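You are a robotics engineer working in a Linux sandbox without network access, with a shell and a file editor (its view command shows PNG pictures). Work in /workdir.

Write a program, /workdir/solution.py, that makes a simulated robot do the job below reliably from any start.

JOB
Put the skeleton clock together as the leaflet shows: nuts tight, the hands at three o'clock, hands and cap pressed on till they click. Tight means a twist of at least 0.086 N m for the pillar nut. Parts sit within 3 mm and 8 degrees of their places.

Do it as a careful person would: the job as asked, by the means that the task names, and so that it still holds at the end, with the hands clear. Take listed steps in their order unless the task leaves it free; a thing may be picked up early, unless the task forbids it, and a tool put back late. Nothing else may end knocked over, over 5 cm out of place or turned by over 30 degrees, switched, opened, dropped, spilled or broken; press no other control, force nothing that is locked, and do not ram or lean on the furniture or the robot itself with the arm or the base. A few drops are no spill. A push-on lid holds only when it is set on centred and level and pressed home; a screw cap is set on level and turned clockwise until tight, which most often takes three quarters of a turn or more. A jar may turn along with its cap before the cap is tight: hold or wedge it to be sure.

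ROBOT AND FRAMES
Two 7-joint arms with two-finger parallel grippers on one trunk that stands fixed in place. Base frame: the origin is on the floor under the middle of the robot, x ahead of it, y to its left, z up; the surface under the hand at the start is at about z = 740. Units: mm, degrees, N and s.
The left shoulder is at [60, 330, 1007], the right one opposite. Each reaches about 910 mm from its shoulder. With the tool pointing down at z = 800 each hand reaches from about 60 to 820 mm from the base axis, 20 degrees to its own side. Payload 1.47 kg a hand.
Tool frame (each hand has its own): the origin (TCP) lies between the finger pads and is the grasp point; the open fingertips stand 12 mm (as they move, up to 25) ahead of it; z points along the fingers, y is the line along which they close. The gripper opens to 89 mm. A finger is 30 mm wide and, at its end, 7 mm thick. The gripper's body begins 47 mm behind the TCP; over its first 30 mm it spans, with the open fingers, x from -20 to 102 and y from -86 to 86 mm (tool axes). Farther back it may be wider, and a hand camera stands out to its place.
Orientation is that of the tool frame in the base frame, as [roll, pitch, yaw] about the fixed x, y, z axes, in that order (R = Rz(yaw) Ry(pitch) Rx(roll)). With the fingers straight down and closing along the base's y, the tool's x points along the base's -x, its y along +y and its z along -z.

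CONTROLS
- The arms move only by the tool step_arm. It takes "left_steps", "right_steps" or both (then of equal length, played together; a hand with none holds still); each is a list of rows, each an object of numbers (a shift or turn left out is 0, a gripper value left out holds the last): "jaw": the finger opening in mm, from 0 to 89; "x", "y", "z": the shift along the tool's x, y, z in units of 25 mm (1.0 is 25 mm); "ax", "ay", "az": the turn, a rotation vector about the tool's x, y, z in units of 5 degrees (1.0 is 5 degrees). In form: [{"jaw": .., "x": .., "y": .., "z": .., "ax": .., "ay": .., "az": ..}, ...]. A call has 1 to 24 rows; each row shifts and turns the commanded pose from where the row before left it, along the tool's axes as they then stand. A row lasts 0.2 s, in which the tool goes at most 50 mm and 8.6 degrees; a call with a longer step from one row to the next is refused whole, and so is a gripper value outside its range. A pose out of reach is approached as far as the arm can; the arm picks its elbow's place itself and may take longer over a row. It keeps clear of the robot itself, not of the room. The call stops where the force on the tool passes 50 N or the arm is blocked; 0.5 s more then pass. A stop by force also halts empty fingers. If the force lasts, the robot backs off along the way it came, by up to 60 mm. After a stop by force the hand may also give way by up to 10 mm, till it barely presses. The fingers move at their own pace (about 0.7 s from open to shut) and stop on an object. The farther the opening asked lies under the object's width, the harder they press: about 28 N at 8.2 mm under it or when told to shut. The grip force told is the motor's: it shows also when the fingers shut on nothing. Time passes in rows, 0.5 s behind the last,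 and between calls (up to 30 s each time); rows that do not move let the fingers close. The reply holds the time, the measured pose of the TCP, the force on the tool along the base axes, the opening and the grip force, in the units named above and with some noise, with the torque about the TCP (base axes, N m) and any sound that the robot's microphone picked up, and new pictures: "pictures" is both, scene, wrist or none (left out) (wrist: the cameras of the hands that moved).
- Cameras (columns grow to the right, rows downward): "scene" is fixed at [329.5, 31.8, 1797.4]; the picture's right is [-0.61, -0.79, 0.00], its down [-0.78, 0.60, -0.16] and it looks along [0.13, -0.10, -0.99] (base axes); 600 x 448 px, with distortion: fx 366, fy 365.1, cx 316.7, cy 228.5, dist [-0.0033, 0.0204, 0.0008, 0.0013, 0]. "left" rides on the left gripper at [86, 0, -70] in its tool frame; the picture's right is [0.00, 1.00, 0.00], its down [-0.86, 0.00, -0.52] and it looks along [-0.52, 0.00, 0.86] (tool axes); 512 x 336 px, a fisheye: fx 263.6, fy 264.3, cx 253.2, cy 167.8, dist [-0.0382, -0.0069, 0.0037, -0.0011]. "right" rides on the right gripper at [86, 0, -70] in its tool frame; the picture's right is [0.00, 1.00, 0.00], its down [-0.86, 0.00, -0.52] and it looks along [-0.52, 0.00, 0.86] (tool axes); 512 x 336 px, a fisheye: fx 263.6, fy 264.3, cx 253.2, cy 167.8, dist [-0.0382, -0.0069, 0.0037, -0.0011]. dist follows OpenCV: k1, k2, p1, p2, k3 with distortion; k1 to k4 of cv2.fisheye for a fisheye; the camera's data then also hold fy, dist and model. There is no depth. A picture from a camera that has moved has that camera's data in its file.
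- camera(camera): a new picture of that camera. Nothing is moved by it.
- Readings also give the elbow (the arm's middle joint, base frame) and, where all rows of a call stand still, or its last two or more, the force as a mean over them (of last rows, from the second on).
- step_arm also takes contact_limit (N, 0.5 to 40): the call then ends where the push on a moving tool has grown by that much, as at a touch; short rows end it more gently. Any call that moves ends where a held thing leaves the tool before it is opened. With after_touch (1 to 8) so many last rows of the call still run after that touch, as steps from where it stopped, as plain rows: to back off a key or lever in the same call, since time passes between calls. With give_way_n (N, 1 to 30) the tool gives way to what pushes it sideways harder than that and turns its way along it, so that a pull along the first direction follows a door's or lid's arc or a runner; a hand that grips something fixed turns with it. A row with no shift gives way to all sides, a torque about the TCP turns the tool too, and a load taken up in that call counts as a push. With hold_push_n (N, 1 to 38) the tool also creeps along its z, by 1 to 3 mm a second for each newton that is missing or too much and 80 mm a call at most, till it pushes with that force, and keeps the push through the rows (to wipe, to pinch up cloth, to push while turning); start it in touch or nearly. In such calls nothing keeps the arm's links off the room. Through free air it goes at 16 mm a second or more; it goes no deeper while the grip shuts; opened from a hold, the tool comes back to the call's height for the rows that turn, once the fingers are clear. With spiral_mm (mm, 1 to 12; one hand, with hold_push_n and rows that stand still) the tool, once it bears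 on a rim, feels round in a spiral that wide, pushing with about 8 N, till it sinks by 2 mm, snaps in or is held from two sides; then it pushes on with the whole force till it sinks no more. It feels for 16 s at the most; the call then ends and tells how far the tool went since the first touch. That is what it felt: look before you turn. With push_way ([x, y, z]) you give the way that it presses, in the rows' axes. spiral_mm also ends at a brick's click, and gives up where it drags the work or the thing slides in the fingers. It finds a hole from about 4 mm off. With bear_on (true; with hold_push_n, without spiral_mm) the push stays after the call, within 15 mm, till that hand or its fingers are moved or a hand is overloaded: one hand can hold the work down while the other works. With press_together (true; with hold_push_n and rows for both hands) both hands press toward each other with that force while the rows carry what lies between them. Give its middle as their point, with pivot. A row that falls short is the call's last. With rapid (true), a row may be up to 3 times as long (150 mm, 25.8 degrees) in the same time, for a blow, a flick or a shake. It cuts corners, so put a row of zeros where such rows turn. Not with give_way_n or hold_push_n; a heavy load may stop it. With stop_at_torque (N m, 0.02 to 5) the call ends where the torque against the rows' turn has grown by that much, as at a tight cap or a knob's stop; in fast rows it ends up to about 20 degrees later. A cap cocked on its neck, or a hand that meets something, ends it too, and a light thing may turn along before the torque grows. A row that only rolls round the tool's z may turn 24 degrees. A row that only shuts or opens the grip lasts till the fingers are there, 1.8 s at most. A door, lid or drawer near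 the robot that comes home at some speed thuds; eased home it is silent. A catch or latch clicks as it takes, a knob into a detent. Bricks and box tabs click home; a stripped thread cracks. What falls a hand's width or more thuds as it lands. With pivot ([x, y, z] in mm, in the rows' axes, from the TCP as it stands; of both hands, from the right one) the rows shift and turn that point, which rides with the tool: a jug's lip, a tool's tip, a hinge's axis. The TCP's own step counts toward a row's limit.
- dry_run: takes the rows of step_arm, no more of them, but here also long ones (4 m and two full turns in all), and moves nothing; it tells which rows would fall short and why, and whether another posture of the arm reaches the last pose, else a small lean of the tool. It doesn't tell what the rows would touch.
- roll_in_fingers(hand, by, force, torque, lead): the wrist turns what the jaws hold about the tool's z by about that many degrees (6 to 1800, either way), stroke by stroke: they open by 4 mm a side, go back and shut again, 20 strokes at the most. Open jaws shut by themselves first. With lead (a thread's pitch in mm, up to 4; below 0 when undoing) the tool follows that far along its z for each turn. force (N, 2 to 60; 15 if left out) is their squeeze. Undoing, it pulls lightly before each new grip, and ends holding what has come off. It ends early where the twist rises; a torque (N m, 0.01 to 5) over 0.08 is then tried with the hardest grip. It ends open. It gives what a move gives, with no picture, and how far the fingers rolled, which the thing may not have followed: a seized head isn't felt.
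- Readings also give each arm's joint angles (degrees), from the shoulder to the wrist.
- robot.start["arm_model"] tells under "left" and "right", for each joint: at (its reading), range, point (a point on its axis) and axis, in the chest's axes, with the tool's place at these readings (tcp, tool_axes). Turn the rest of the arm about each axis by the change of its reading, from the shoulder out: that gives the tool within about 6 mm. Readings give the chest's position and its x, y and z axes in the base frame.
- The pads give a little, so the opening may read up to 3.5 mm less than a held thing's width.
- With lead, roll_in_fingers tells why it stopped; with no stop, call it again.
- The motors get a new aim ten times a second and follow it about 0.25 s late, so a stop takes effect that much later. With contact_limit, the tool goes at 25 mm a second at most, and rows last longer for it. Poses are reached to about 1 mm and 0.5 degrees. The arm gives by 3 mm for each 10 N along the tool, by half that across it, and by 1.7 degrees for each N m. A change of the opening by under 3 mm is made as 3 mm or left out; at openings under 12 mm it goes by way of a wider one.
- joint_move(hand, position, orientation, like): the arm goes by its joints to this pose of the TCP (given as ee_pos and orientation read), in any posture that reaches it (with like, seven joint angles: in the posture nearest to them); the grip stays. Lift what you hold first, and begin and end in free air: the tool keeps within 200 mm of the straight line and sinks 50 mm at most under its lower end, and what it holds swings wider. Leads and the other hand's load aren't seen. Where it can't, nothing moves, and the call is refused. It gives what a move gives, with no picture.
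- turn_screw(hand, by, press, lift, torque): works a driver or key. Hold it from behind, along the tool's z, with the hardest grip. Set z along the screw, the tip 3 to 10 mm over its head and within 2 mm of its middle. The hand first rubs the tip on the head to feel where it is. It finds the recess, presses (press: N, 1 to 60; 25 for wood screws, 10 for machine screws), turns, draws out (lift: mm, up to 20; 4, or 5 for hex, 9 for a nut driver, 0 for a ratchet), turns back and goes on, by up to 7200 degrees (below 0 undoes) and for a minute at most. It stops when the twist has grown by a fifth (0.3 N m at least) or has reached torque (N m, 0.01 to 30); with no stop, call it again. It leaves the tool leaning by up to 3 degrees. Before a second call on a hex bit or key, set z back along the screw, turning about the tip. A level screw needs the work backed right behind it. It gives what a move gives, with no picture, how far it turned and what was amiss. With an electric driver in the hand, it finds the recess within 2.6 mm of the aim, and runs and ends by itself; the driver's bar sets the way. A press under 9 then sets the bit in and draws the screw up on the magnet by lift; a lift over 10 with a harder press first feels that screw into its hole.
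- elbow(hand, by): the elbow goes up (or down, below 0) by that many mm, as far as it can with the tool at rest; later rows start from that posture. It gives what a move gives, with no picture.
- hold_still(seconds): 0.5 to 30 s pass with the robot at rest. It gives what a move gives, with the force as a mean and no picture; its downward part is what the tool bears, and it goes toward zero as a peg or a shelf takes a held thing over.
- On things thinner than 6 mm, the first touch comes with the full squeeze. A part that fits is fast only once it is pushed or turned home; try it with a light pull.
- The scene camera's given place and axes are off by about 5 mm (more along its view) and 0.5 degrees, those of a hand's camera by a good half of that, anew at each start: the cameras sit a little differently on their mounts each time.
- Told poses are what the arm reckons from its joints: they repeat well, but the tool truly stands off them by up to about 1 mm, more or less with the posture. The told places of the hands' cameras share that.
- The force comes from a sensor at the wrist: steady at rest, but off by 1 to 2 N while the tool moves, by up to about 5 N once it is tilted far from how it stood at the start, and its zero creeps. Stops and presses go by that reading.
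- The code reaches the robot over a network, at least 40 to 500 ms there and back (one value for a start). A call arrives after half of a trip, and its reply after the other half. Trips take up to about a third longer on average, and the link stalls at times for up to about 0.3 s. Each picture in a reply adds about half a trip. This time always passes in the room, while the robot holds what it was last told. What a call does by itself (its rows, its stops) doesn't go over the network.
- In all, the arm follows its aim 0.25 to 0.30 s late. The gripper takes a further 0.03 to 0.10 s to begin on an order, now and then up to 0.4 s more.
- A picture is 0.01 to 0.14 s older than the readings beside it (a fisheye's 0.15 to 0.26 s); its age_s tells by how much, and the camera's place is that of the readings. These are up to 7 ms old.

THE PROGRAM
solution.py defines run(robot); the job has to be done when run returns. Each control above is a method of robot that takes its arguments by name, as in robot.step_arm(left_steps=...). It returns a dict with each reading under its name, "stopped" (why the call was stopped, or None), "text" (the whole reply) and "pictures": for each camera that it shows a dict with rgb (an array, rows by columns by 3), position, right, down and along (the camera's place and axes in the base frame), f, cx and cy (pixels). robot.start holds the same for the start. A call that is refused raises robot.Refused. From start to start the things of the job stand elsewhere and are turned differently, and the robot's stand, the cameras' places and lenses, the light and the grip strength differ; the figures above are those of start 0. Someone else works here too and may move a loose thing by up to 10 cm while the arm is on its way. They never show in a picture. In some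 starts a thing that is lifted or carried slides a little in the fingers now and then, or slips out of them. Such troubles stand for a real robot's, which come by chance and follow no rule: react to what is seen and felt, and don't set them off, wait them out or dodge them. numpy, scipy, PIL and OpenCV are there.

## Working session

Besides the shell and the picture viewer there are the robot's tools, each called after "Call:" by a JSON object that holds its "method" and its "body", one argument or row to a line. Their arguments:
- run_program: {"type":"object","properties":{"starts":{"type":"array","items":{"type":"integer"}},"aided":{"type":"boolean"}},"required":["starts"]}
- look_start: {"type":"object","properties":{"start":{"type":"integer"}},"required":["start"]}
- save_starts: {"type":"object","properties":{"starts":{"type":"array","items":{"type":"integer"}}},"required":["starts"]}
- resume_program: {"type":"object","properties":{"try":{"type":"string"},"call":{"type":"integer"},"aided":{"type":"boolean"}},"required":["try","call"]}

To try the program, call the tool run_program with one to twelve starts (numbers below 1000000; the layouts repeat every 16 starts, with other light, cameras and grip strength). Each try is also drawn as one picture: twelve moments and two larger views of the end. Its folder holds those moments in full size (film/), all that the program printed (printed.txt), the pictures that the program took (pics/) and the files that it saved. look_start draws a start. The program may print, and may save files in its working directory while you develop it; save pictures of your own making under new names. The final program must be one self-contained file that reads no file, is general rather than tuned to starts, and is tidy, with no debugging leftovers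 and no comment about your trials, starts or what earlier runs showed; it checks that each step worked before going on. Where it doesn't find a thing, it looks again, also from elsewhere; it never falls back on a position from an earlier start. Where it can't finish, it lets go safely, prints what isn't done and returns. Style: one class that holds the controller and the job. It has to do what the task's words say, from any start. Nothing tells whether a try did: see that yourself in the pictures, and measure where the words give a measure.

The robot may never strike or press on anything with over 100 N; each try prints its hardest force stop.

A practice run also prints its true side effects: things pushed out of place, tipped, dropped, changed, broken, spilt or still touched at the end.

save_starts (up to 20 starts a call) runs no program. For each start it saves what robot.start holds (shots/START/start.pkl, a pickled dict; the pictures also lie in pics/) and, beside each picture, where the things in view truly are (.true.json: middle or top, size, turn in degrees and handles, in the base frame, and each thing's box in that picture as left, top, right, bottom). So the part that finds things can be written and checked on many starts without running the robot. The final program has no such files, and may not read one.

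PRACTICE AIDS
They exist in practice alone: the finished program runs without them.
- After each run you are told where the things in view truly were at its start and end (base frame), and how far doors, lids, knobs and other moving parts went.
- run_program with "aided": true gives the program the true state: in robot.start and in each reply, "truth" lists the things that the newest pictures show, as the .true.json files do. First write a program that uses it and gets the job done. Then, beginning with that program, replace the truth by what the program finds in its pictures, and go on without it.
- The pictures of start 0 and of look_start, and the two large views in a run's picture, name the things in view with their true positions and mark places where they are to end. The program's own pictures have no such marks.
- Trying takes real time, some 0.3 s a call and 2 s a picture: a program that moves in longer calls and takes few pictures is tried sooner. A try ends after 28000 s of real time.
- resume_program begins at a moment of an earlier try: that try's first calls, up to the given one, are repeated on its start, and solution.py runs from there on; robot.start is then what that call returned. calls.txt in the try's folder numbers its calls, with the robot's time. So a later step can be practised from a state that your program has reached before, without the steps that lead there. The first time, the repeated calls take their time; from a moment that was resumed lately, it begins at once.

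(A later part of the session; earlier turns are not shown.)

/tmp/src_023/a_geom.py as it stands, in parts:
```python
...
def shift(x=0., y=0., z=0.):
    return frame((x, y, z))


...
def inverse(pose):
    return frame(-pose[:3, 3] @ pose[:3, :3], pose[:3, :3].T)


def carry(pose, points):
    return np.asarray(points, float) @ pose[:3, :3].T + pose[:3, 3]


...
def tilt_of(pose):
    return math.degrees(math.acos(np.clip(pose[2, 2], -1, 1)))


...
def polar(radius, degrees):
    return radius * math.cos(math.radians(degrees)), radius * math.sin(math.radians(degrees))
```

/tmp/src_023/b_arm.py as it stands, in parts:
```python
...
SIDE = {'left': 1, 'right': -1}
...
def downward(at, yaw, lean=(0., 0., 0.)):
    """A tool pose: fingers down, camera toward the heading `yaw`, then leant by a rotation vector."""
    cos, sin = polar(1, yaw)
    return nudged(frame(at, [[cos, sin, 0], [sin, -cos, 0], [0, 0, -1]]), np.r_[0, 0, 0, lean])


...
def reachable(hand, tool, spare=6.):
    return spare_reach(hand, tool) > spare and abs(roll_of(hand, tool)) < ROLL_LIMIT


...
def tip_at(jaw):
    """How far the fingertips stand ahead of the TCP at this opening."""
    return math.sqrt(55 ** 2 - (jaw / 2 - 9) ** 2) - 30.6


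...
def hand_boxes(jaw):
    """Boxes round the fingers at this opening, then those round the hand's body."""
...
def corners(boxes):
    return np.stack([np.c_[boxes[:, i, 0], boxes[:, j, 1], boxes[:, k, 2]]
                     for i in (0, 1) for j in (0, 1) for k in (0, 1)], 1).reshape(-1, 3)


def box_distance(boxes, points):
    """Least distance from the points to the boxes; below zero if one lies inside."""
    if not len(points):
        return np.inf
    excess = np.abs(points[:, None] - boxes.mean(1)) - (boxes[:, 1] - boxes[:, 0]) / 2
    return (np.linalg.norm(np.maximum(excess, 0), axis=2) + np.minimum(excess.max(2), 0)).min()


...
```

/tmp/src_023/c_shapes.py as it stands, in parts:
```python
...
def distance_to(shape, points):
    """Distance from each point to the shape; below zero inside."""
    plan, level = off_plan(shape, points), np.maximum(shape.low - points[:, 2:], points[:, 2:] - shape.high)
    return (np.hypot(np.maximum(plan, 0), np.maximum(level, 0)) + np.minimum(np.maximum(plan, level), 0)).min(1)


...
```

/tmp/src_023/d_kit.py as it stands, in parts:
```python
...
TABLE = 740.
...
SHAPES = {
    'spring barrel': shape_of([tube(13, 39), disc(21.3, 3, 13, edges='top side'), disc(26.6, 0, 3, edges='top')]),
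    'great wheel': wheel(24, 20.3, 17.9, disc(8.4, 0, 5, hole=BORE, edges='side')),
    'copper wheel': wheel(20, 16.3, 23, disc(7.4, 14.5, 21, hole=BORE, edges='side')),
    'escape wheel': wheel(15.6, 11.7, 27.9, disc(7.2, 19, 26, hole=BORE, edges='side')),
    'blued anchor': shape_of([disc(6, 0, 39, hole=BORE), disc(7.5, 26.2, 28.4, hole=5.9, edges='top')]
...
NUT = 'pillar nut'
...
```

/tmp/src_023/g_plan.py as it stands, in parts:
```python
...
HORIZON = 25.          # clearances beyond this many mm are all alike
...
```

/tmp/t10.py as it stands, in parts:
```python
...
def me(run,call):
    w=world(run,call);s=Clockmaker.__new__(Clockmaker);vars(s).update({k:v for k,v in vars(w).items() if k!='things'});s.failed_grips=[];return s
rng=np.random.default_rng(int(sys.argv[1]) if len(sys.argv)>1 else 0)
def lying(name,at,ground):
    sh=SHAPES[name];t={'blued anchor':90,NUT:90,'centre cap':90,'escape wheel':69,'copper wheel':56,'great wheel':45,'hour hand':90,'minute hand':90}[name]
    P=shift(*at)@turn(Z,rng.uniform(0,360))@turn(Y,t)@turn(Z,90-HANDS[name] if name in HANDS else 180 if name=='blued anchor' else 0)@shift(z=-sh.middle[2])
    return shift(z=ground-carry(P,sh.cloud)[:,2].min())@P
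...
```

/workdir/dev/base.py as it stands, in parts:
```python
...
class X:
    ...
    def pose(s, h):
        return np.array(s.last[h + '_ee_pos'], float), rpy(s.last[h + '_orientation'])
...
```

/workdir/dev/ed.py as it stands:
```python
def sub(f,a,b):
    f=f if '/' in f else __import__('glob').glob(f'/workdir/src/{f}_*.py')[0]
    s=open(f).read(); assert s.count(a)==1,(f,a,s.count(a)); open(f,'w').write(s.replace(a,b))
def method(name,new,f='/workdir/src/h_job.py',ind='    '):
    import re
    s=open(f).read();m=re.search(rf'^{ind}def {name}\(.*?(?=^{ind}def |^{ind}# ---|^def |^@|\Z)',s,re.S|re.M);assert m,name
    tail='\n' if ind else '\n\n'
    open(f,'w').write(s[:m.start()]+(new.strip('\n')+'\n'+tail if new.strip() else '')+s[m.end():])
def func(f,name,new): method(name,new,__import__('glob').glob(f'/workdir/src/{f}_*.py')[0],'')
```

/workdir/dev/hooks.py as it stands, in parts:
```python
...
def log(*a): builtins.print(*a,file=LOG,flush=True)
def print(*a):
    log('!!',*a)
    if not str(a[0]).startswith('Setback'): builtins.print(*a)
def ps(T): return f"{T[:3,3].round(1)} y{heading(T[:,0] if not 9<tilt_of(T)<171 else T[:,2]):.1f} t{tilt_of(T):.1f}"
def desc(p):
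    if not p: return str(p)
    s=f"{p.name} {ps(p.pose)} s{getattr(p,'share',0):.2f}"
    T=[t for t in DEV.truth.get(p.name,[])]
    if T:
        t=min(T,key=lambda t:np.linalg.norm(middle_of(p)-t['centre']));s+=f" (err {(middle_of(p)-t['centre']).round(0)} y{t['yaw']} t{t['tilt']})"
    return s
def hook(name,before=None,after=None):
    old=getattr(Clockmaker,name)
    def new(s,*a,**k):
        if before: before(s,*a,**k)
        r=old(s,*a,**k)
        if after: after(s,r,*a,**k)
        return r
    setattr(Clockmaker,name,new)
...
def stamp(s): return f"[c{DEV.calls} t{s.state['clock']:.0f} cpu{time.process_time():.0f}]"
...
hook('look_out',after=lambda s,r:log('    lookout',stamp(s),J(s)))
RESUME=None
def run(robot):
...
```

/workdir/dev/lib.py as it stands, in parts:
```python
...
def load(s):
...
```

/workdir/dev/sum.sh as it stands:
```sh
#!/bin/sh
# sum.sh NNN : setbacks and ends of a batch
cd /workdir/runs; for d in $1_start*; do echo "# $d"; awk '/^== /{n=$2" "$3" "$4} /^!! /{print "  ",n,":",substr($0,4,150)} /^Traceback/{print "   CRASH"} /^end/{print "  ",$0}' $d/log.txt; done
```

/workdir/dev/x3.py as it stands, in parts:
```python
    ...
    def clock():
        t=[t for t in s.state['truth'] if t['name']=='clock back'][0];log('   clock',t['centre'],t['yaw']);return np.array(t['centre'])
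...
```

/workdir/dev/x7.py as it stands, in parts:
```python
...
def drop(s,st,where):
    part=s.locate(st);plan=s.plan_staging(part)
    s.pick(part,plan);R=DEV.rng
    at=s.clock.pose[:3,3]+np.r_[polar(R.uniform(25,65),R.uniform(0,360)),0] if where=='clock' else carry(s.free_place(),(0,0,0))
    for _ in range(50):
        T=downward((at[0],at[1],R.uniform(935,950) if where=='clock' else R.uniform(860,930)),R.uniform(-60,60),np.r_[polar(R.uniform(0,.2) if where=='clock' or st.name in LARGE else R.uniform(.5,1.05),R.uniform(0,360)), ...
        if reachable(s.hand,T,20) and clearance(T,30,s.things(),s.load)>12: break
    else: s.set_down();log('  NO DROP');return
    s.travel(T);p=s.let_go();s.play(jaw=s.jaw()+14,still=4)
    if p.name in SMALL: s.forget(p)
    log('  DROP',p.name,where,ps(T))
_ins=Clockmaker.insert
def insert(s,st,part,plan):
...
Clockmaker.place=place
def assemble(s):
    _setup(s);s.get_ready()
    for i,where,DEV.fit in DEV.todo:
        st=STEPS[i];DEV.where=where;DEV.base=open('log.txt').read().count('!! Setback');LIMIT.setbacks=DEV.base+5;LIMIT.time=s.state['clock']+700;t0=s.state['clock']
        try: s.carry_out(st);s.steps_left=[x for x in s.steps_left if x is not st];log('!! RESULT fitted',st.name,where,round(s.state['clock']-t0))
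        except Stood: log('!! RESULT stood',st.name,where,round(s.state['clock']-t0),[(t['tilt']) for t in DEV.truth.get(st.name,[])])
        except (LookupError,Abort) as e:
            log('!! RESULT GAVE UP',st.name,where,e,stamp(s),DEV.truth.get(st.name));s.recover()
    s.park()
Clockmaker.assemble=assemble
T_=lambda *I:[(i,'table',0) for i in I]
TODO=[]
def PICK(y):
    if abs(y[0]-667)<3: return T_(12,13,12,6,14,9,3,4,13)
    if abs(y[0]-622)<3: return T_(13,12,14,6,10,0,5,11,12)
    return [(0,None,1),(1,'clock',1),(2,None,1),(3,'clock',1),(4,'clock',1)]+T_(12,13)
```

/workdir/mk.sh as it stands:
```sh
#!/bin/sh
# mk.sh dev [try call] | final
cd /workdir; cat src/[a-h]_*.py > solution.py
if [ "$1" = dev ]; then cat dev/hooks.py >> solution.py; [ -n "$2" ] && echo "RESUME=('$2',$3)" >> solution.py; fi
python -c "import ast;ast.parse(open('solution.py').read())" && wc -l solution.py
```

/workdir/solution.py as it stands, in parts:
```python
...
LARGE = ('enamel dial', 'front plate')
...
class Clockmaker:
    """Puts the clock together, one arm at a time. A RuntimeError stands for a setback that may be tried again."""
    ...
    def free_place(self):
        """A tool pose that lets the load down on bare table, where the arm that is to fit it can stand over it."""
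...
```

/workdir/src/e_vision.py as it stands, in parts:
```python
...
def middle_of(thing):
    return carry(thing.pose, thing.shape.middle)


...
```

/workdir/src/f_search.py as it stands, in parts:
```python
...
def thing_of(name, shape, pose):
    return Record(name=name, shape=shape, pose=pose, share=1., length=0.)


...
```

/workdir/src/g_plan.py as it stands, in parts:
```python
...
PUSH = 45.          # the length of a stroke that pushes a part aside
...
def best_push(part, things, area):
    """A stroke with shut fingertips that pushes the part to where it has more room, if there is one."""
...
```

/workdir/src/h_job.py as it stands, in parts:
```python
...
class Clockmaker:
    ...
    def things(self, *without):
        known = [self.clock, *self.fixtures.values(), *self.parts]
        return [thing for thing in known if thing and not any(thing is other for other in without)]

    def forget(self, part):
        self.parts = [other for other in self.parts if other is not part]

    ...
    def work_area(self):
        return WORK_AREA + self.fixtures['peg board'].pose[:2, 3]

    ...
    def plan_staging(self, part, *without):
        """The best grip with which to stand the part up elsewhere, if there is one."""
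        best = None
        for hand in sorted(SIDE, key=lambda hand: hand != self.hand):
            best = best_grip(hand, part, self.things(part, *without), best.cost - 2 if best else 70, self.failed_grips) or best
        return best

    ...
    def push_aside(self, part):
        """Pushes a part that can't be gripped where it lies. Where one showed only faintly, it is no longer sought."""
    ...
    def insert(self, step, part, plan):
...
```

```bash
cd /workdir; export OMP_NUM_THREADS=1; python - <<'E'
import sys; sys.path.insert(0,'/workdir/dev')
from ed import *
func('g','clearance','''
def clearance(tool, jaw, things, load=None, floor=-np.inf):
    """Least distance from the hand, and its load, to the table and the things; gives up early below `floor`."""
    boxes = hand_boxes(round(jaw))
    points = carry(tool, corners(boxes))
    if load:
        points = np.vstack([points, carry(tool @ load.pose, load.part.shape.cloud[::3])])
    least, into = min(points[:, 2].min() - TABLE, HORIZON), inverse(tool)
    for thing in things:
        if least < floor:
            break
        near = points[np.linalg.norm(points - middle_of(thing), axis=1) < thing.shape.extent + least + 60]
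        for stride in (13, 1) if len(near) else ():
            cloud = carry(into @ thing.pose, thing.shape.cloud[::stride])
            close = (np.abs(cloud - (25, 0, -140)) < np.add((88, 81, 165), least)).all(1)
            least = min(least, box_distance(boxes, cloud[close]))
            if least < floor:
                return least
        near = carry(inverse(thing.pose), near)
        near = near[near[:, 2] < thing.shape.high.max() + least]
        least = min(least, distance_to(thing.shape, near).min()) if len(near) else least
    return least
''')
E
cat > /tmp/t11.py <<'E'
import sys; sys.argv=['x','3']
exec(open('/tmp/t10.py').read().split("if __name__")[0])
for run,call in (('022_start19',330),('022_start20',700)):
    s=me(run,call);n=0
    while n<22:
        name=rng.choice([NUT,'centre cap','hour hand','minute hand','blued anchor'])
        r=rng.uniform(98,112);at=s.clock.pose[:2,3]+polar(r,rng.uniform(0,360))
        p=thing_of(name,SHAPES[name],lying(name,at,TABLE))
        pts=carry(p.pose,p.shape.cloud)+.5*Z
        if min(distance_to(t.shape,carry(inverse(t.pose),pts)).min() for t in s.things())<0: continue
        n+=1;s.parts.append(p);t=time.time();g=s.plan_staging(p);t1=time.time();pu=best_push(p,s.things(p),s.work_area());s.forget(p)
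        print(run,name,round(r),'grip',g and round(g.cost),round(t1-t,1),('push',pu and (pu.hand,(pu.stations[-1]-pu.stations[1])[:2,3].round(),round(180-tilt_of(pu.stations[0]))),(at-s.clock.pose[:2,3]).round(),round(time.time()-t1,1)))
E
timeout 400 python -u /tmp/t11.py
```

```text
022_start19 centre cap 108 grip 26 0.5 ('push', ('left', array([-22.,  39.]), 26), array([82., 71.]), 0.4)
022_start19 pillar nut 111 grip 20 2.4 ('push', ('left', array([-45.,   0.]), 26), array([-24., 109.]), 0.1)
022_start19 minute hand 108 grip 26 0.8 ('push', ('left', array([-45.,   0.]), 26), array([-29., 104.]), 0.1)
022_start19 hour hand 108 grip 26 0.8 ('push', None, array([-76.,  77.]), 0.8)
022_start19 minute hand 102 grip 21 0.6 ('push', ('right', array([45.,  0.]), 26), array([  -5., -102.]), 0.1)
022_start19 minute hand 110 grip 26 0.4 ('push', ('left', array([-22.,  39.]), 26), array([88., 66.]), 0.5)
022_start19 minute hand 105 grip None 0.5 ('push', None, array([63., 83.]), 0.5)
022_start19 centre cap 102 grip None 1.0 ('push', None, array([ 70., -74.]), 0.5)
022_start19 hour hand 104 grip None 0.9 ('push', None, array([-79., -67.]), 0.7)
022_start19 hour hand 101 grip 21 0.7 ('push', None, array([  -2., -101.]), 0.4)
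022_start19 centre cap 111 grip 26 0.8 ('push', ('left', array([45.,  0.]), 26), array([ 30., 107.]), 0.2)
022_start19 centre cap 101 grip 29 0.8 ('push', None, array([ 64., -78.]), 0.2)
022_start19 hour hand 109 grip 29 1.0 ('push', ('left', array([22., 39.]), 26), array([-85.,  67.]), 0.9)
022_start19 hour hand 103 grip 30 0.4 ('push', None, array([ 87., -56.]), 0.3)
022_start19 centre cap 106 grip None 0.7 ('push', None, array([ 93., -50.]), 0.5)
022_start19 minute hand 111 grip 21 0.6 ('push', ('right', array([39., 22.]), 26), array([ 61., -93.]), 0.1)
022_start19 minute hand 109 grip None 0.6 ('push', None, array([ 47., -99.]), 0.1)
022_start19 hour hand 102 grip 17 0.6 ('push', None, array([-75., -69.]), 0.3)
022_start19 hour hand 107 grip 39 0.6 ('push', ('left', array([-39., -22.]), 26), array([-53.,  93.]), 0.4)
022_start19 hour hand 111 grip 17 0.4 ('push', ('left', array([45.,  0.]), 0), array([  4., 111.]), 0.0)
022_start19 centre cap 111 grip 26 0.5 ('push', ('left', array([ 39., -23.]), 26), array([78., 79.]), 0.4)
022_start19 blued anchor 110 grip 19 0.6 ('push', ('left', array([  0., -45.]), 26), array([110.,  -0.]), 0.4)
022_start20 pillar nut 110 grip 22 2.6 ('push', ('left', array([45.,  0.]), 26), array([  9., 109.]), 0.2)
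022_start20 centre cap 109 grip 32 1.2 ('push', ('left', array([  0., -45.]), 26), array([-108.,  -11.]), 0.5)
022_start20 centre cap 110 grip 27 1.3 ('push', ('left', array([  0., -45.]), 26), array([-101.,  -44.]), 0.4)
022_start20 minute hand 108 grip 17 0.5 ('push', None, array([-103.,  -31.]), 0.4)
022_start20 hour hand 103 grip 17 0.5 ('push', None, array([-50., -90.]), 0.7)
022_start20 minute hand 109 grip None 0.7 ('push', ('left', array([ 0., 45.]), 26), array([-108.,   14.]), 0.4)
022_start20 centre cap 110 grip 14 0.8 ('push', ('right', array([-39.,  22.]), 26), array([-70., -85.]), 0.2)
022_start20 pillar nut 107 grip 30 2.1 ('push', None, array([ 83., -67.]), 0.3)
022_start20 pillar nut 104 grip 12 2.1 ('push', ('right', array([-45.,   0.]), 26), array([ -24., -101.]), 0.1)
022_start20 centre cap 107 grip 28 1.0 ('push', None, array([-52., -93.]), 0.4)
022_start20 centre cap 112 grip 15 0.8 ('push', ('left', array([45.,  0.]), 26), array([  9., 111.]), 0.2)
022_start20 hour hand 101 grip None 0.7 ('push', None, array([ 73., -70.]), 0.1)
022_start20 hour hand 105 grip 17 0.4 ('push', None, array([ 94., -47.]), 0.4)
022_start20 minute hand 107 grip 27 0.6 ('push', None, array([-50.,  95.]), 0.3)
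022_start20 centre cap 105 grip None 1.3 ('push', None, array([-57., -88.]), 0.3)
022_start20 blued anchor 107 grip None 1.7 ('push', ('right', array([-45.,   0.]), 26), array([ -11., -106.]), 0.4)
022_start20 minute hand 101 grip 17 0.2 ('push', None, array([101.,  -4.]), 0.3)
022_start20 centre cap 108 grip None 1.0 ('push', None, array([ 79., -73.]), 0.3)
022_start20 hour hand 104 grip 17 0.4 ('push', ('left', array([45.,  0.]), 26), array([  3., 104.]), 0.4)
022_start20 centre cap 111 grip 35 1.6 ('push', ('right', array([-45.,   0.]), 26), array([ -34., -105.]), 0.1)
022_start20 centre cap 108 grip 17 1.0 ('push', ('left', array([-45.,   0.]), 26), array([-31., 104.]), 0.2)
022_start20 pillar nut 111 grip 12 0.7 ('push', None, array([96., 57.]), 0.4)
```

```bash
cd /workdir; export OMP_NUM_THREADS=1; python - <<'E'
import sys; sys.path.insert(0,'/workdir/dev')
from ed import *
func('g','best_push','''
def best_push(part, things, area):
    """A stroke with shut fingertips that pushes the part to where it has more room, if there is one."""
    points, body = carry(part.pose, part.shape.cloud), carry(part.pose, part.shape.middle * Z)
    ground, fingers = points[:, 2].min(), corners(hand_boxes(0))
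    others = np.vstack([carry(thing.pose, thing.shape.cloud) for thing in things])
    standing = cKDTree(others[(others[:, 2] > ground + 4) & (others[:, 2] < ground + 45), :2])
    leans = [(0, 0, 0)] + [(*polar(.4, angle), 0) for angle in range(0, 360, 60)]
    holds = [(0, 0), (180, 0), *itertools.product((90, -90), (0, 11, -11))]
    options = []
    for angle in range(0, 360, 10):
        way = np.r_[polar(1, angle), 0]
        rooms = [standing.query((points + length * way)[:, :2])[0].min() for length in np.linspace(0, PUSH, 7)]
        goal = (body + PUSH * way)[:2]
        if min(rooms) > min(rooms[0], 3) - 1 and (area[0] + 60 < goal).all() and (goal < area[1] - 60).all():
            gain = min(standing.query(goal)[0], 60) - way[0] * max(body[0] - 700, 0) / 4
            options += [(8 * np.linalg.norm(lean) + abs(aside) / 2 - gain, way,
                         downward(aside * np.cross(Z, way), angle + yaw, lean) @ shift(z=-tip_at(0)))
                        for yaw, aside in holds for lean in leans]
    for _, way, tool in sorted(options, key=lambda option: option[0]):
        tool = shift(*body[:2], ground + 2.5 - carry(tool, fingers)[:, 2].min()) @ tool
        starts = (shift(*-back * way) @ tool for back in range(14, 80, 4))
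        start = next((start for start in starts if clearance(start, 0, [part], floor=1.5) > 1.5), None)
        for hand in SIDE if start is not None else ():
            stations = [start @ shift(z=-40)] + [shift(*length * way) @ start for length in (0, PUSH / 2, PUSH)]
            if all(reachable(hand, pose) and clearance(pose, 0, things, floor=.5) > .5 for pose in stations):
                return Record(hand=hand, stations=stations)
    return None
''')
E
sed -i '$ { /^$/ d }' src/g_plan.py; sed -i '$ { /^$/ d }' src/g_plan.py; tail -c 50 src/g_plan.py | od -c | tail -3; timeout 400 python -u /tmp/t11.py | grep "grip None\|'push', None"
```

```text
0000040   )  \n                   r   e   t   u   r   n       N   o   n
0000060   e  \n
0000062
022_start19 minute hand 105 grip None 0.4 ('push', ('left', array([-29.,  34.]), 23), array([63., 83.]), 2.3)
022_start19 centre cap 102 grip None 1.0 ('push', ('right', array([39., 22.]), 23), array([ 70., -74.]), 1.3)
022_start19 hour hand 104 grip None 0.9 ('push', ('left', array([-39.,  22.]), 23), array([-79., -67.]), 2.3)
022_start19 hour hand 101 grip 21 0.7 ('push', None, array([  -2., -101.]), 2.3)
022_start19 centre cap 106 grip None 0.7 ('push', ('right', array([-15., -42.]), 23), array([ 93., -50.]), 1.2)
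022_start19 minute hand 109 grip None 0.6 ('push', None, array([ 47., -99.]), 1.5)
022_start20 minute hand 109 grip None 0.8 ('push', ('left', array([-22.,  39.]), 23), array([-108.,   14.]), 2.3)
022_start20 centre cap 107 grip 28 1.1 ('push', None, array([-52., -93.]), 2.1)
022_start20 hour hand 101 grip None 0.7 ('push', ('right', array([34., 29.]), 23), array([ 73., -70.]), 1.0)
022_start20 centre cap 105 grip None 1.3 ('push', ('left', array([-39.,  22.]), 0), array([-57., -88.]), 1.3)
022_start20 blued anchor 107 grip None 1.7 ('push', ('right', array([-45.,   0.]), 23), array([ -11., -106.]), 1.2)
022_start20 minute hand 101 grip 17 0.2 ('push', None, array([101.,  -4.]), 2.5)
022_start20 centre cap 108 grip None 1.1 ('push', ('right', array([42., 15.]), 23), array([ 79., -73.]), 0.6)
```

```bash
cd /workdir; python - <<'E'
s=open('dev/x7.py').read()
s=s.replace("""    at=s.clock.pose[:3,3]+np.r_[polar(R.uniform(25,65),R.uniform(0,360)),0] if where=='clock' else carry(s.free_place(),(0,0,0))
    for _ in range(50):
        T=downward((at[0],at[1],R.uniform(935,950) if where=='clock' else R.uniform(860,930)),R.uniform(-60,60),np.r_[polar(R.uniform(0,.2) if where=='clock' or st.name in LARGE else R.uniform(.5,1.05),R.uniform(0,360)),0])
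""","""    free=carry(s.free_place(),(0,0,0))
    for _ in range(80):
        at=free if where in('table','push') else s.clock.pose[:3,3]+np.r_[polar(R.uniform(25,65) if where=='clock' else R.uniform(100,115),R.uniform(0,360)),0]
        T=downward((at[0],at[1],R.uniform(935,950) if where=='clock' else R.uniform(830,910)),R.uniform(-60,60),np.r_[polar(R.uniform(0,.15) if where=='clock' or st.name in LARGE else R.uniform(.1,.6),R.uniform(0,360)),0])
""")
s=s.replace("    log('  DROP',p.name,where,ps(T))\n","    log('  DROP',p.name,where,ps(T));DEV.push=where=='push'\n")
s=s.replace("def assemble(s):","""DEV.push=False
_loc=Clockmaker.locate
def locate(s,st):
    p=_loc(s,st)
    if DEV.push:
        DEV.push=False;s.push_aside(p);p=_loc(s,st)
    return p
Clockmaker.locate=locate
def assemble(s):""")
s=s.replace("s.state['clock']+700","s.state['clock']+550")
s=s[:s.index("T_=lambda")]+"""TODO=[]
def PICK(y):
    if abs(y[0]-667)<3: return [(12,'edge',0),(13,'edge',0),(6,'push',0),(14,'edge',0),(4,'edge',0),(12,'push',0),(9,'edge',0)]
    if abs(y[0]-622)<3: return [(13,'table',0),(12,'edge',0),(14,'push',0),(6,'edge',0),(4,'push',0),(13,'edge',0),(3,'table',0)]
    if abs(y[0]-590)<3: return [(4,'table',0),(13,'push',0),(12,'table',0),(14,'table',0),(13,'table',0),(2,'edge',0),(4,'edge',0)]
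    return [(0,None,1),(1,None,1),(2,'clock',1),(3,None,1),(4,'clock',1),(5,'clock',1),(6,'clock',1),(9,'clock',0)]
"""
open('dev/x8.py','w').write(s)
h=open('dev/hooks.py').read()
h=h.replace("RESUME=None","hook('push_aside',before=lambda s,p:log('  push',desc(p),stamp(s)),after=lambda s,r,p:log('   pushed',desc(p),stamp(s)))\nRESUME=None")
open('dev/hooks.py','w').write(h)
E
./mk.sh dev; cat dev/x8.py >> solution.py; python -c "import ast;ast.parse(open('solution.py').read())"
```

```text
2080 solution.py
```

Call:
{"method": "run_program", "body": {
  "starts": [38,42,33,35,36],
  "aided": true
}}

```text
start 38: the program ran to its end; ended at 2002 s after 990 calls; force stops 1, the hardest at 50 N; side effects: none; picture: runs/024_start38/film.png
truly, at the start (base frame, mm): clock back middle [667.0, 146.0, 797.0], turned 91.0 degrees; spring barrel middle [768.0, -263.0, 760.0], turned 136.0 degrees; great wheel middle [834.0, 210.0, 759.0], turned -134.0 degrees; copper wheel middle [517.0, -143.0, 759.0], turned -17.0 degrees; escape wheel middle [693.0, -130.0, 767.0], turned -84.0 degrees; blued anchor middle [564.0, -120.0, 747.0], turned -170.0 degrees; front plate middle [772.0, 446.0, 755.0], turned -16.0 degrees; small wheel middle [866.0, 74.0, 747.0], turned 99.0 degrees; hour wheel middle [471.0, 50.0, 752.0], turned -57.0 degrees; enamel dial middle [586.0, 390.0, 756.0], turned -99.0 degrees; pillar nut middle [704.0, 21.0, 753.0], turned -1.0 degrees; pillar nut middle [674.0, -76.0, 753.0], turned -33.0 degrees; pillar nut middle [676.0, -198.0, 746.0], turned -26.0 degrees; hour hand middle [575.0, -47.0, 746.0], turned -86.0 degrees; minute hand middle [804.0, 104.0, 744.0], turned -3.0 degrees; centre cap middle [446.0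, -58.0, 747.0], turned -49.0 degrees
truly, at the end (base frame, mm): clock back middle [667.0, 146.0, 797.0], turned 91.0 degrees; spring barrel middle [768.0, -263.0, 760.0], turned 136.0 degrees; great wheel middle [834.0, 210.0, 759.0], turned -134.0 degrees; copper wheel middle [517.0, -143.0, 759.0], turned -17.0 degrees; escape wheel middle [693.0, -130.0, 767.0], turned -85.0 degrees; blued anchor middle [425.0, -80.0, 759.0], turned -30.0 degrees; front plate middle [772.0, 446.0, 755.0], turned -16.0 degrees; small wheel middle [807.0, 81.0, 747.0], turned 100.0 degrees; hour wheel middle [471.0, 50.0, 752.0], turned -57.0 degrees; enamel dial middle [586.0, 390.0, 756.0], turned -99.0 degrees; pillar nut middle [518.0, -27.0, 750.0], turned 31.0 degrees; pillar nut middle [498.0, 119.0, 746.0], turned 29.0 degrees; hour hand middle [617.0, 50.0, 746.0], turned 145.0 degrees; minute hand middle [474.0, 221.0, 744.0], turned 31.0 degrees; centre cap middle [545.0, 76.0, 747.0], turned -116.0 degrees; peg block middle [718.0, -55.0, 750.0], turned -91.0 degrees
re=lambda s,t,p:log('  grasp',t.name,p.hand,'w',p.grip.width,'jaw',p.jaw,f"tilt {180-tilt_of(t.pose@p.grip.pose):.0f} roll {roll_of(p.hand,t.pose@p.grip.pose):.0f} cost {getattr(p,'cost',0):.1f}"),after=lambda s,r,t,p:log('   held',s.jaw(),twist_between(r,s.tool())[:3],F(s)))
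                                                          ^^^^^^
AttributeError: 'NoneType' object has no attribute 'hand'

[c990 t2002 cpu351] setbacks 3

start 42: the program ran to its end; ended at 1105 s after 547 calls; force stops 0; side effects: none; picture: runs/024_start42/film.png
truly, at the start (base frame, mm): clock back middle [622.0, 158.0, 797.0], turned -87.0 degrees; spring barrel middle [713.0, -224.0, 760.0], turned 87.0 degrees; great wheel middle [767.0, 156.0, 759.0], turned 80.0 degrees; copper wheel middle [543.0, -29.0, 767.0], turned -106.0 degrees; escape wheel middle [750.0, -159.0, 759.0], turned 95.0 degrees; blued anchor middle [812.0, -196.0, 759.0], turned -78.0 degrees; front plate middle [720.0, 419.0, 760.0], turned -80.0 degrees; small wheel middle [539.0, -89.0, 755.0], turned -63.0 degrees; hour wheel middle [693.0, -64.0, 760.0], turned 97.0 degrees; enamel dial middle [561.0, 392.0, 756.0], turned -80.0 degrees; pillar nut middle [610.0, 38.0, 750.0], turned 1.0 degrees; pillar nut middle [606.0, -25.0, 753.0], turned -7.0 degrees; pillar nut middle [490.0, -116.0, 746.0], turned 168.0 degrees; hour hand middle [471.0, 43.0, 744.0], turned -15.0 degrees; minute hand middle [787.0, 133.0, 744.0], turned -3.0 degrees; centre cap middle [565.0, -151.0, 747.0], turned -5.0 degrees
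truly, at the end (base frame, mm): clock back middle [622.0, 158.0, 797.0], turned -87.0 degrees; spring barrel middle [713.0, -224.0, 760.0], turned 87.0 degrees; great wheel middle [762.0, 157.0, 759.0], turned 80.0 degrees; copper wheel middle [543.0, -29.0, 767.0], turned -106.0 degrees; escape wheel middle [471.0, -102.0, 759.0], turned -146.0 degrees; blued anchor middle [373.0, 69.0, 759.0], turned 179.0 degrees; front plate middle [720.0, 419.0, 760.0], turned -80.0 degrees; small wheel middle [539.0, -89.0, 755.0], turned -63.0 degrees; hour wheel middle [693.0, -64.0, 760.0], turned 97.0 degrees; enamel dial middle [561.0, 392.0, 756.0], turned -80.0 degrees; pillar nut middle [612.0, 37.0, 750.0], turned 10.0 degrees; pillar nut middle [606.0, -25.0, 753.0], turned -7.0 degrees; pillar nut middle [423.0, -55.0, 746.0], turned -148.0 degrees; hour hand middle [471.0, 53.0, 744.0], turned 90.0 degrees; minute hand middle [423.0, 170.0, 744.0], turned 2.0 degrees; centre cap middle [469.0, 246.0, 747.0], turned 12.0 degrees
[c547 t1105 cpu125] setbacks 0

start 33: the program ran to its end; ended at 1122 s after 458 calls; force stops 0; side effects: none; picture: runs/024_start33/film.png
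truly, at the start (base frame, mm): clock back middle [590.0, 50.0, 797.0], turned -90.0 degrees; spring barrel middle [557.0, -333.0, 760.0], turned -16.0 degrees; great wheel middle [671.0, -301.0, 759.0], turned 73.0 degrees; copper wheel middle [868.0, -262.0, 759.0], turned 135.0 degrees; escape wheel middle [615.0, -180.0, 767.0], turned -113.0 degrees; blued anchor middle [751.0, -55.0, 759.0], turned 112.0 degrees; front plate middle [655.0, 304.0, 760.0], turned -83.0 degrees; small wheel middle [361.0, 67.0, 747.0], turned -90.0 degrees; hour wheel middle [417.0, -194.0, 752.0], turned -152.0 degrees; enamel dial middle [495.0, 284.0, 756.0], turned -83.0 degrees; pillar nut middle [603.0, -65.0, 749.0], turned 86.0 degrees; pillar nut middle [550.0, -126.0, 753.0], turned 157.0 degrees; pillar nut middle [566.0, -182.0, 753.0], turned 103.0 degrees; hour hand middle [433.0, 1.0, 744.0], turned -87.0 degrees; minute hand middle [742.0, -13.0, 744.0], turned 92.0 degrees; centre cap middle [520.0, -190.0, 754.0], turned 155.0 degrees
truly, at the end (base frame, mm): clock back middle [590.0, 50.0, 797.0], turned -90.0 degrees; spring barrel middle [557.0, -333.0, 760.0], turned -16.0 degrees; great wheel middle [671.0, -301.0, 759.0], turned 73.0 degrees; copper wheel middle [341.0, 145.0, 759.0], turned 129.0 degrees; escape wheel middle [615.0, -180.0, 767.0], turned -113.0 degrees; blued anchor middle [713.0, 168.0, 759.0], turned -32.0 degrees; front plate middle [655.0, 304.0, 760.0], turned -83.0 degrees; small wheel middle [361.0, 67.0, 747.0], turned -90.0 degrees; hour wheel middle [417.0, -194.0, 752.0], turned -152.0 degrees; enamel dial middle [495.0, 284.0, 756.0], turned -83.0 degrees; pillar nut middle [603.0, -65.0, 749.0], turned 86.0 degrees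; pillar nut middle [550.0, -126.0, 753.0], turned 157.0 degrees; pillar nut middle [566.0, -182.0, 753.0], turned 103.0 degrees; hour hand middle [434.0, 149.0, 744.0], turned -24.0 degrees; minute hand middle [414.0, -29.0, 744.0], turned -88.0 degrees; centre cap middle [289.0, -43.0, 747.0], turned -148.0 degrees
[c458 t1122 cpu118] setbacks 0

start 35: the program ran to its end; ended at 1547 s after 704 calls; force stops 0; side effects: none; picture: runs/024_start35/film.png
truly, at the start (base frame, mm): clock back middle [618.0, 48.0, 797.0], turned -92.0 degrees; spring barrel middle [419.0, 19.0, 760.0], turned 114.0 degrees; great wheel middle [412.0, -207.0, 759.0], turned 133.0 degrees; copper wheel middle [800.0, -322.0, 759.0], turned 33.0 degrees; escape wheel middle [661.0, -130.0, 767.0], turned -122.0 degrees; blued anchor middle [642.0, -343.0, 759.0], turned 13.0 degrees; front plate middle [752.0, 281.0, 760.0], turned -91.0 degrees; small wheel middle [591.0, -219.0, 755.0], turned 77.0 degrees; hour wheel middle [770.0, -106.0, 760.0], turned 76.0 degrees; enamel dial middle [590.0, 284.0, 756.0], turned -91.0 degrees; pillar nut middle [713.0, -116.0, 753.0], turned 45.0 degrees; pillar nut middle [588.0, -147.0, 753.0], turned -103.0 degrees; pillar nut middle [678.0, -231.0, 753.0], turned 39.0 degrees; hour hand middle [553.0, -92.0, 752.0], turned -117.0 degrees; minute hand middle [789.0, -5.0, 744.0], turned -110.0 degrees; centre cap middle [493.0, -211.0, 747.0], turned 121.0 degrees
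truly, at the end (base frame, mm): clock back middle [618.0, 48.0, 797.0], turned -92.0 degrees; spring barrel middle [583.0, 49.0, 779.0], turned 97.0 degrees; great wheel middle [619.0, 48.0, 778.0], turned 152.0 degrees; copper wheel middle [629.0, 17.0, 778.0], turned -2.0 degrees; escape wheel middle [655.0, 29.0, 778.0], turned 163.0 degrees; blued anchor middle [658.0, 55.0, 778.0], turned -95.0 degrees; front plate middle [636.0, 48.0, 808.0], turned -92.0 degrees; small wheel middle [462.0, 151.0, 747.0], turned 49.0 degrees; hour wheel middle [770.0, -106.0, 760.0], turned 76.0 degrees; enamel dial middle [590.0, 284.0, 756.0], turned -91.0 degrees; pillar nut middle [713.0, -116.0, 753.0], turned 45.0 degrees; pillar nut middle [684.0, 46.0, 809.0], turned -128.0 degrees; pillar nut middle [678.0, -231.0, 753.0], turned 39.0 degrees; hour hand middle [553.0, -92.0, 752.0], turned -117.0 degrees; minute hand middle [789.0, -5.0, 744.0], turned -110.0 degrees; centre cap middle [493.0, -211.0, 747.0], turned 121.0 degrees
[c704 t1547 cpu150] setbacks 2

start 36: the program ran to its end; ended at 1998 s after 984 calls; force stops 0; side effects: none; picture: runs/024_start36/film.png
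truly, at the start (base frame, mm): clock back middle [570.0, 50.0, 797.0], turned -90.0 degrees; spring barrel middle [742.0, 64.0, 764.0], turned -16.0 degrees; great wheel middle [411.0, -249.0, 759.0], turned 167.0 degrees; copper wheel middle [784.0, -229.0, 759.0], turned -99.0 degrees; escape wheel middle [403.0, 117.0, 759.0], turned 145.0 degrees; blued anchor middle [366.0, -118.0, 759.0], turned 11.0 degrees; front plate middle [677.0, 257.0, 760.0], turned -90.0 degrees; small wheel middle [619.0, -220.0, 755.0], turned -170.0 degrees; hour wheel middle [582.0, -291.0, 752.0], turned -57.0 degrees; enamel dial middle [516.0, 256.0, 756.0], turned -90.0 degrees; pillar nut middle [541.0, -122.0, 753.0], turned 176.0 degrees; pillar nut middle [548.0, -155.0, 753.0], turned 90.0 degrees; pillar nut middle [560.0, -225.0, 753.0], turned -2.0 degrees; hour hand middle [352.0, -19.0, 744.0], turned -175.0 degrees; minute hand middle [734.0, 71.0, 744.0], turned 4.0 degrees; centre cap middle [397.0, -179.0, 747.0], turned 139.0 degrees
truly, at the end (base frame, mm): clock back middle [571.0, 51.0, 797.0], turned -90.0 degrees; spring barrel middle [535.0, 50.0, 779.0], turned -45.0 degrees; great wheel middle [571.0, 51.0, 778.0], turned -160.0 degrees; copper wheel middle [583.0, 20.0, 779.0], turned 53.0 degrees; escape wheel middle [608.0, 34.0, 778.0], turned 105.0 degrees; blued anchor middle [610.0, 59.0, 778.0], turned -80.0 degrees; front plate middle [548.0, -31.0, 758.0], turned -48.0 degrees; small wheel middle [635.0, 158.0, 747.0], turned 49.0 degrees; hour wheel middle [582.0, -291.0, 752.0], turned -57.0 degrees; enamel dial middle [516.0, 256.0, 756.0], turned -90.0 degrees; pillar nut middle [660.0, 204.0, 750.0], turned 90.0 degrees; pillar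 nut middle [637.0, 51.0, 809.0], turned 113.0 degrees; pillar nut middle [565.0, -222.0, 753.0], turned -3.0 degrees; hour hand middle [352.0, -19.0, 744.0], turned -175.0 degrees; minute hand middle [734.0, 72.0, 744.0], turned 4.0 degrees; centre cap middle [397.0, -179.0, 747.0], turned 139.0 degrees
[c984 t1998 cpu208] setbacks 1
```

```bash
cd /workdir; dev/sum.sh 024 | cut -c1-220
```

```text
# 024_start33
   blued anchor [c126 : RESULT stood blued anchor table 162 [0]
   minute hand [c180 : RESULT stood minute hand push 136 [0]
   hour hand [c209 : RESULT stood hour hand table 100 [0]
   centre cap [c248 : RESULT stood centre cap table 98 [0]
   minute hand [c320 : RESULT stood minute hand table 149 [0]
   copper wheel [c383 : RESULT stood copper wheel edge 144 [0]
   blued anchor [c446 : RESULT stood blued anchor edge 166 [0]
   end [c458 t1122 cpu118]
# 024_start35
   spring barrel [c77 : RESULT fitted spring barrel None 94
   great wheel [c112 : RESULT fitted great wheel None 69
   copper wheel [c163 : RESULT fitted copper wheel clock 120
   escape wheel [c251 : RESULT fitted escape wheel None 155
   blued anchor [c303 : Setback: the blued anchor slipped out of the fingers
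   blued anchor [c371 : RESULT fitted blued anchor clock 265
   front plate [c506 : RESULT fitted front plate clock 202
   pillar nut [c583 : RESULT fitted pillar nut clock 347
   small wheel [c650 : Setback: the small wheel has moved
   small wheel [c694 : RESULT stood small wheel clock 157 [0]
   end [c704 t1547 cpu150]
# 024_start36
   spring barrel [c98 : RESULT fitted spring barrel None 139
   great wheel [c133 : RESULT fitted great wheel None 73
   copper wheel [c219 : RESULT fitted copper wheel clock 180
   escape wheel [c254 : RESULT fitted escape wheel None 64
   blued anchor [c401 : Setback: the blued anchor has moved
   blued anchor [c449 : RESULT fitted blued anchor clock 438
   front plate [c510 : RESULT GAVE UP front plate clock  [c858 t1615 cpu193] [{'name': 'front plate', 'centre': [547.0, -31.0, 758.0], 'size': [133.0, 118.0, 17.0], 'yaw': -
   pillar nut [c879 : RESULT fitted pillar nut clock 292
   small wheel [c960 : RESULT stood small wheel clock 85 [0]
   end [c984 t1998 cpu208]
# 024_start38
   hour hand [c92 : Setback: there is no way to grip the hour hand
   hour hand [c293 : Setback: there is no way to grip the hour hand
   hour hand [c293 : RESULT GAVE UP hour hand edge  [c367 t748 cpu175] [{'name': 'hour hand', 'centre': [640.0, 59.0, 755.0], 'size': [55.0, 13.0, 9.0], 'yaw': 85.0, 'tilt
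   minute hand [c420 : RESULT stood minute hand edge 130 [0]
   pillar nut [c492 : RESULT stood pillar nut push 147 [0, 90, 0]
   centre cap [c519 : Setback: the centre cap slipped out of the fingers
   centre cap [c693 : RESULT stood centre cap edge 417 [0]
   blued anchor [c756 : RESULT stood blued anchor edge 134 [0]
   CRASH
   end [c990 t2002 cpu351]
# 024_start42
   minute hand [c122 : RESULT stood minute hand table 148 [0]
   hour hand [c209 : RESULT stood hour hand edge 155 [0]
   centre cap [c261 : RESULT stood centre cap push 101 [0]
   pillar nut [c321 : RESULT stood pillar nut edge 120 [90, 0, 0]
   blued anchor [c394 : RESULT stood blued anchor push 148 [0]
   minute hand [c454 : RESULT stood minute hand edge 125 [0]
   escape wheel [c539 : RESULT stood escape wheel table 179 [0]
   end [c547 t1105 cpu125]
```

```bash
cd /workdir; F='grep -v "joints \|lookout\|^     [a-z]"'; sed -n '/DROP hour hand edge/,/RESULT GAVE UP/p' runs/024_start38/log.txt | grep -v "joints \|lookout\|^     [a-z]" | cut -c1-200 | head -24; echo ......; sed -n '/RESULT stood pillar/,/RESULT stood centre/p' runs/024_start38/log.txt | grep -v "joints \|lookout\|^     [a-z]" | cut -c1-200 | head -50; echo .....; grep -n -B6 -A2 "  stop " runs/024_start38/log.txt | cut -c1-220 | tail -22
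```

```text
  DROP hour hand edge [657.   33.2 863.2] y33.3 t174.1
== hour hand [c92 t205 cpu61]
  changes c74/c95 [([638.0, 41.0], 0.732), ([572.0, -25.0], 0.282), ([660.0, 225.0], 0.148)]
  traced ['hour hand [639.3  34.5 749.8] y79.2 t111.8 s0.25 (err [ 20. -25.  -9.] y85.0 t155)'] [c105 t228 cpu63] [([640.0, 59.0, 755.0], 155)]
  examine hour hand [639.3  34.5 749.8] y79.2 t111.8 s0.25 (err [ 20. -25.  -9.] y85.0 t155)
   -> right None [c113 t243 cpu69] J[24, 34, 1, 110, -68, -1, 142] side -31 ez 1222
stock [c157 t315 cpu81] 
  examine hour hand [899.4 -54.9 750.2] y1.0 t60.5 s0.36 (err [265. -94.  -7.] y85.0 t155)
   -> left None [c163 t340 cpu84] J[23, 69, -1, 50, -5, 19, 85] side 2 ez 1064
stock [c206 t399 cpu101] 
  examine hour hand [ 850.8 -127.8  748.6] y179.6 t108.8 s0.32 (err [ 208. -166.  -10.] y85.0 t155)
   -> right None [c212 t427 cpu106] J[6, 59, 14, 62, -12, 36, -77] side -25 ez 1115
stock [c254 t492 cpu122] 
  examine hour hand [640.   39.4 740. ] y0.0 t0.0 s1.00 (err [ 21. -20. -11.] y85.0 t155)
   -> left None [c273 t553 cpu139] J[5, 50, 33, 75, -31, 64, 97] side 68 ez 1163
  examine hour hand [ 846.  -130.6  740. ] y0.0 t0.0 s1.00 (err [ 227. -190.  -11.] y85.0 t155)
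   -> right None [c281 t576 cpu145] J[28, 62, -24, 59, 24, 38, 71] side 41 ez 1102
  examine hour hand [846.   21.4 740. ] y0.0 t0.0 s1.00 (err [227. -38. -11.] y85.0 t155)
   -> right hour hand [851.3  16.9 745.9] y-179.7 t90.5 s0.37 (err [207. -63. -10.] y85.0 t155) [c287 t593 cpu146] J[18, 63, 12, 54, -11, 34, -76] side -18 ez 1095
  examine hour hand [851.3  16.9 745.9] y-179.7 t90.5 s0.37 (err [207. -63. -10.] y85.0 t155)
   -> right hour hand [851.3  18.8 746.2] y-179.6 t92.7 s0.30 (err [207. -61. -10.] y85.0 t155) [c293 t604 cpu149] J[36, 68, -24, 52, 27, 34, 71] side 36 ez 1073
  push hour hand [851.3  18.8 746.2] y-179.6 t92.7 s0.30 (err [207. -61. -10.] y85.0 t155) [c293 t604 cpu149]
!! Setback: there is no way to grip the hour hand
== hour hand [c293 t604 cpu152]
......
!! RESULT stood pillar nut push 147 [0, 90, 0]
== centre cap [c504 t1034 cpu198]
  examine centre cap [447.3 -57.5 739.8] y0.0 t0.0 s0.65 (err [ 1.  0. -1.] y-49.0 t0)
   -> right centre cap [447.5 -58.2 739.5] y-0.1 t0.0 s0.54 (err [ 1. -0. -1.] y-49.0 t0) [c510 t1048 cpu199] J[36, 12, -2, 127, 6, 40, -85] side 3 ez 1282
  grasp centre cap right w 13.6 jaw 29.6 tilt 0 roll 4 cost 3.1
    grasp c512 [ 0.3  0.9 -0. ] [0. 0. 0.] s0.65 L105
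   held 14.0 [ 0.1 -0.4 -0.2] [-0.1 -0.1  0.2]
  place [548.5  70.4 740. ] y-9.4 t0.2 tool tilt 0 roll -9
    heard thud
  DROP centre cap edge [642.9  38.3 909.6] y-47.3 t161.8
== centre cap [c519 t1068 cpu201]
  changes c501/c522 [([690.0, 35.0], 0.582), ([618.0, 65.0], 0.56), ([624.0, 39.0], 0.488), ([644.0, 71.0], 0.477), ([446.0, -49.0], 0.149), ([772.0, 179.0], 0.119)]
  traced ['centre cap [621.6  70.1 753.6] y0.1 t0.0 s0.28 (err [-69.  38.  13.] y-28.0 t90)'] [c532 t1092 cpu202] [([690.0, 32.0, 747.0], 90)]
  examine centre cap [621.6  70.1 753.6] y0.1 t0.0 s0.28 (err [-69.  38.  13.] y-28.0 t90)
   -> right centre cap [623.8  32.8 745.5] y37.6 t76.6 s0.42 (err [-62.   4.   0.] y-28.0 t90) [c539 t1104 cpu203] J[51, 32, -15, 113, 16, 6, 70] side 36 ez 1230
  grasp centre cap right w 13.6 jaw 21.6 tilt 15 roll -5 cost 21.5
    grasp c541 [ 0.4 -0.4  0. ] [ 0. -0. -0.] s0.51 L54
   held 14.8 [0.5 0.3 0.9] [0.3 0.1 2.6]
    stop [c545 t1118 cpu204] stopped in row 3 (right hand): the force on the tool passed its limit at 50 N (the readings are from after the stop); the commanded pose is now the me [-0.2  0.1  2.2]
!! Setback: the centre cap slipped out of the fingers
== centre cap [c546 t1119 cpu204]
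  changes c501/c550 [([690.0, 35.0], 0.618), ([644.0, 71.0], 0.449), ([612.0, 65.0], 0.317), ([658.0, 233.0], 0.135), ([446.0, -49.0], 0.132), ([840.0, 227.0], 0.108)]
  traced ['centre cap [631.   50.9 760.5] y99.1 t17.6 s0.41 (err [-59.  21.  19.] y-28.0 t90)'] [c560 t1143 cpu205] [([690.0, 32.0, 747.0], 90)]
  examine centre cap [631.   50.9 760.5] y99.1 t17.6 s0.41 (err [-59.  21.  19.] y-28.0 t90)
   -> right None [c568 t1156 cpu208] J[49, 32, -15, 107, 11, 18, 75] side 33 ez 1230
stock [c612 t1225 cpu227] 
  examine centre cap [690.3  34.5 739.9] y-0.0 t0.0 s0.47 (err [ 0.  3. -1.] y-28.0 t90)
   -> left centre cap [690.7  35.1 739.8] y-0.0 t0.0 s0.50 (err [ 1.  3. -1.] y-28.0 t90) [c619 t1257 cpu228] J[4, 65, 51, 50, -42, 79, -64] side 62 ez 1102
  examine pillar nut [704.3  21.8 746.8] y1.6 t0.1 s0.70 (err [ 0.  1. -1.] y-1.0 t0)
   -> left pillar nut [704.2  21.8 746.8] y1.8 t0.1 s0.73 (err [ 0.  1. -1.] y-1.0 t0) [c626 t1272 cpu233] J[10, 52, 27, 63, -27, 64, 92] side 46 ez 1150
  grasp pillar nut left w 20.0 jaw 36.0 tilt 0 roll -37 cost 2.9
    grasp c628 [-0.4  0.2  0.1] [ 0.   0.  -0.3] s0.80 L132
   held 19.6 [ 0.5  0.  -0.5] [ 0.2 -0.2  2.3]
  place [548.1 245.4 740. ] y64.1 t0.1 tool tilt 0 roll 10
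== centre cap [c638 t1302 cpu237]
  examine centre cap [691.1  34.3 739.8] y-0.1 t0.0 s0.41 (err [-2.  0. -1.] y-24.0 t90)
   -> left centre cap [696.5  40.4 746.6] y-123.8 t91.3 s0.47 (err [ 0.  1. -0.] y-24.0 t90) [c646 t1316 cpu238] J[4, 65, 52, 49, -44, 80, -64] side 61 ez 1100
  push centre cap [696.5  40.4 746.6] y-123.8 t91.3 s0.47 (err [ 0.  1. -0.] y-24.0 t90) [c646 t1316 cpu242]
   pushed centre cap [717.2  40.7 746.6] y-123.8 t91.3 s0.30 (err [ 3.  3. -0.] y157.0 t90) [c653 t1343 cpu243]
== centre cap [c653 t1343 cpu243]
  examine centre cap [717.2  40.7 746.6] y-123.8 t91.3 s0.30 (err [ 3.  3. -0.] y157.0 t90)
   -> right centre cap [714.1  37.5 745.5] y-114.6 t79.5 s0.49 (err [ 1. -1. -0.] y157.0 t90) [c661 t1356 cpu244] J[16, 55, 21, 64, -17, 51, -74] side -38 ez 1134
  grasp centre cap left w 12.1 jaw 28.1 tilt 12 roll -4 cost 30.1
    grasp c665 [-0.6  0.5  0. ] [ 0. -0.  0.] s0.53 L92
   held 13.2 [0.6 0.3 0.8] [0.4 0.3 3.2]
  place [476.1 -74.4 746.6] y-120.0 t90.2 tool tilt 0 roll 15
== centre cap [c675 t1389 cpu245]
  examine centre cap [476.5 -74.2 746.6] y-120.0 t90.3 s0.30 (err [-1. -1. -0.] y150.0 t90)
   -> left centre cap [478.6 -71.6 745.9] y-121.2 t92.2 s0.39 (err [ 0.  1. -1.] y150.0 t90) [c681 t1400 cpu246] J[19, 34, 29, 100, -16, 51, -71] side 59 ez 1226
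  grasp centre cap left w 13.6 jaw 29.6 tilt 8 roll -73 cost 15.4
.....
227-  traced ['centre cap [621.6  70.1 753.6] y0.1 t0.0 s0.28 (err [-69.  38.  13.] y-28.0 t90)'] [c532 t1092 cpu202] [([690.0, 32.0, 747.0], 90)]
228-  examine centre cap [621.6  70.1 753.6] y0.1 t0.0 s0.28 (err [-69.  38.  13.] y-28.0 t90)
229-   -> right centre cap [623.8  32.8 745.5] y37.6 t76.6 s0.42 (err [-62.   4.   0.] y-28.0 t90) [c539 t1104 cpu203] J[51, 32, -15, 113, 16, 6, 70] side 36 ez 1230
230-  grasp centre cap right w 13.6 jaw 21.6 tilt 15 roll -5 cost 21.5
231-    grasp c541 [ 0.4 -0.4  0. ] [ 0. -0. -0.] s0.51 L54
232-   held 14.8 [0.5 0.3 0.9] [0.3 0.1 2.6]
233:    stop [c545 t1118 cpu204] stopped in row 3 (right hand): the force on the tool passed its limit at 50 N (the readings are from after the stop); the commanded pose is now the me [-0.2  0.1  2.2]
234-!! Setback: the centre cap slipped out of the fingers
235-  recover [c545 t1118 cpu204] [617.5  35.9 775.9] y-70.7 t165.2 0.0 J[42, 57, -7, 63, -9, 65, 8] side 10 ez 1124 ["right joints allow a turn about the tool's z of: [180.0, -200.0]", 'stops so far: 1, the hardest at 5
```

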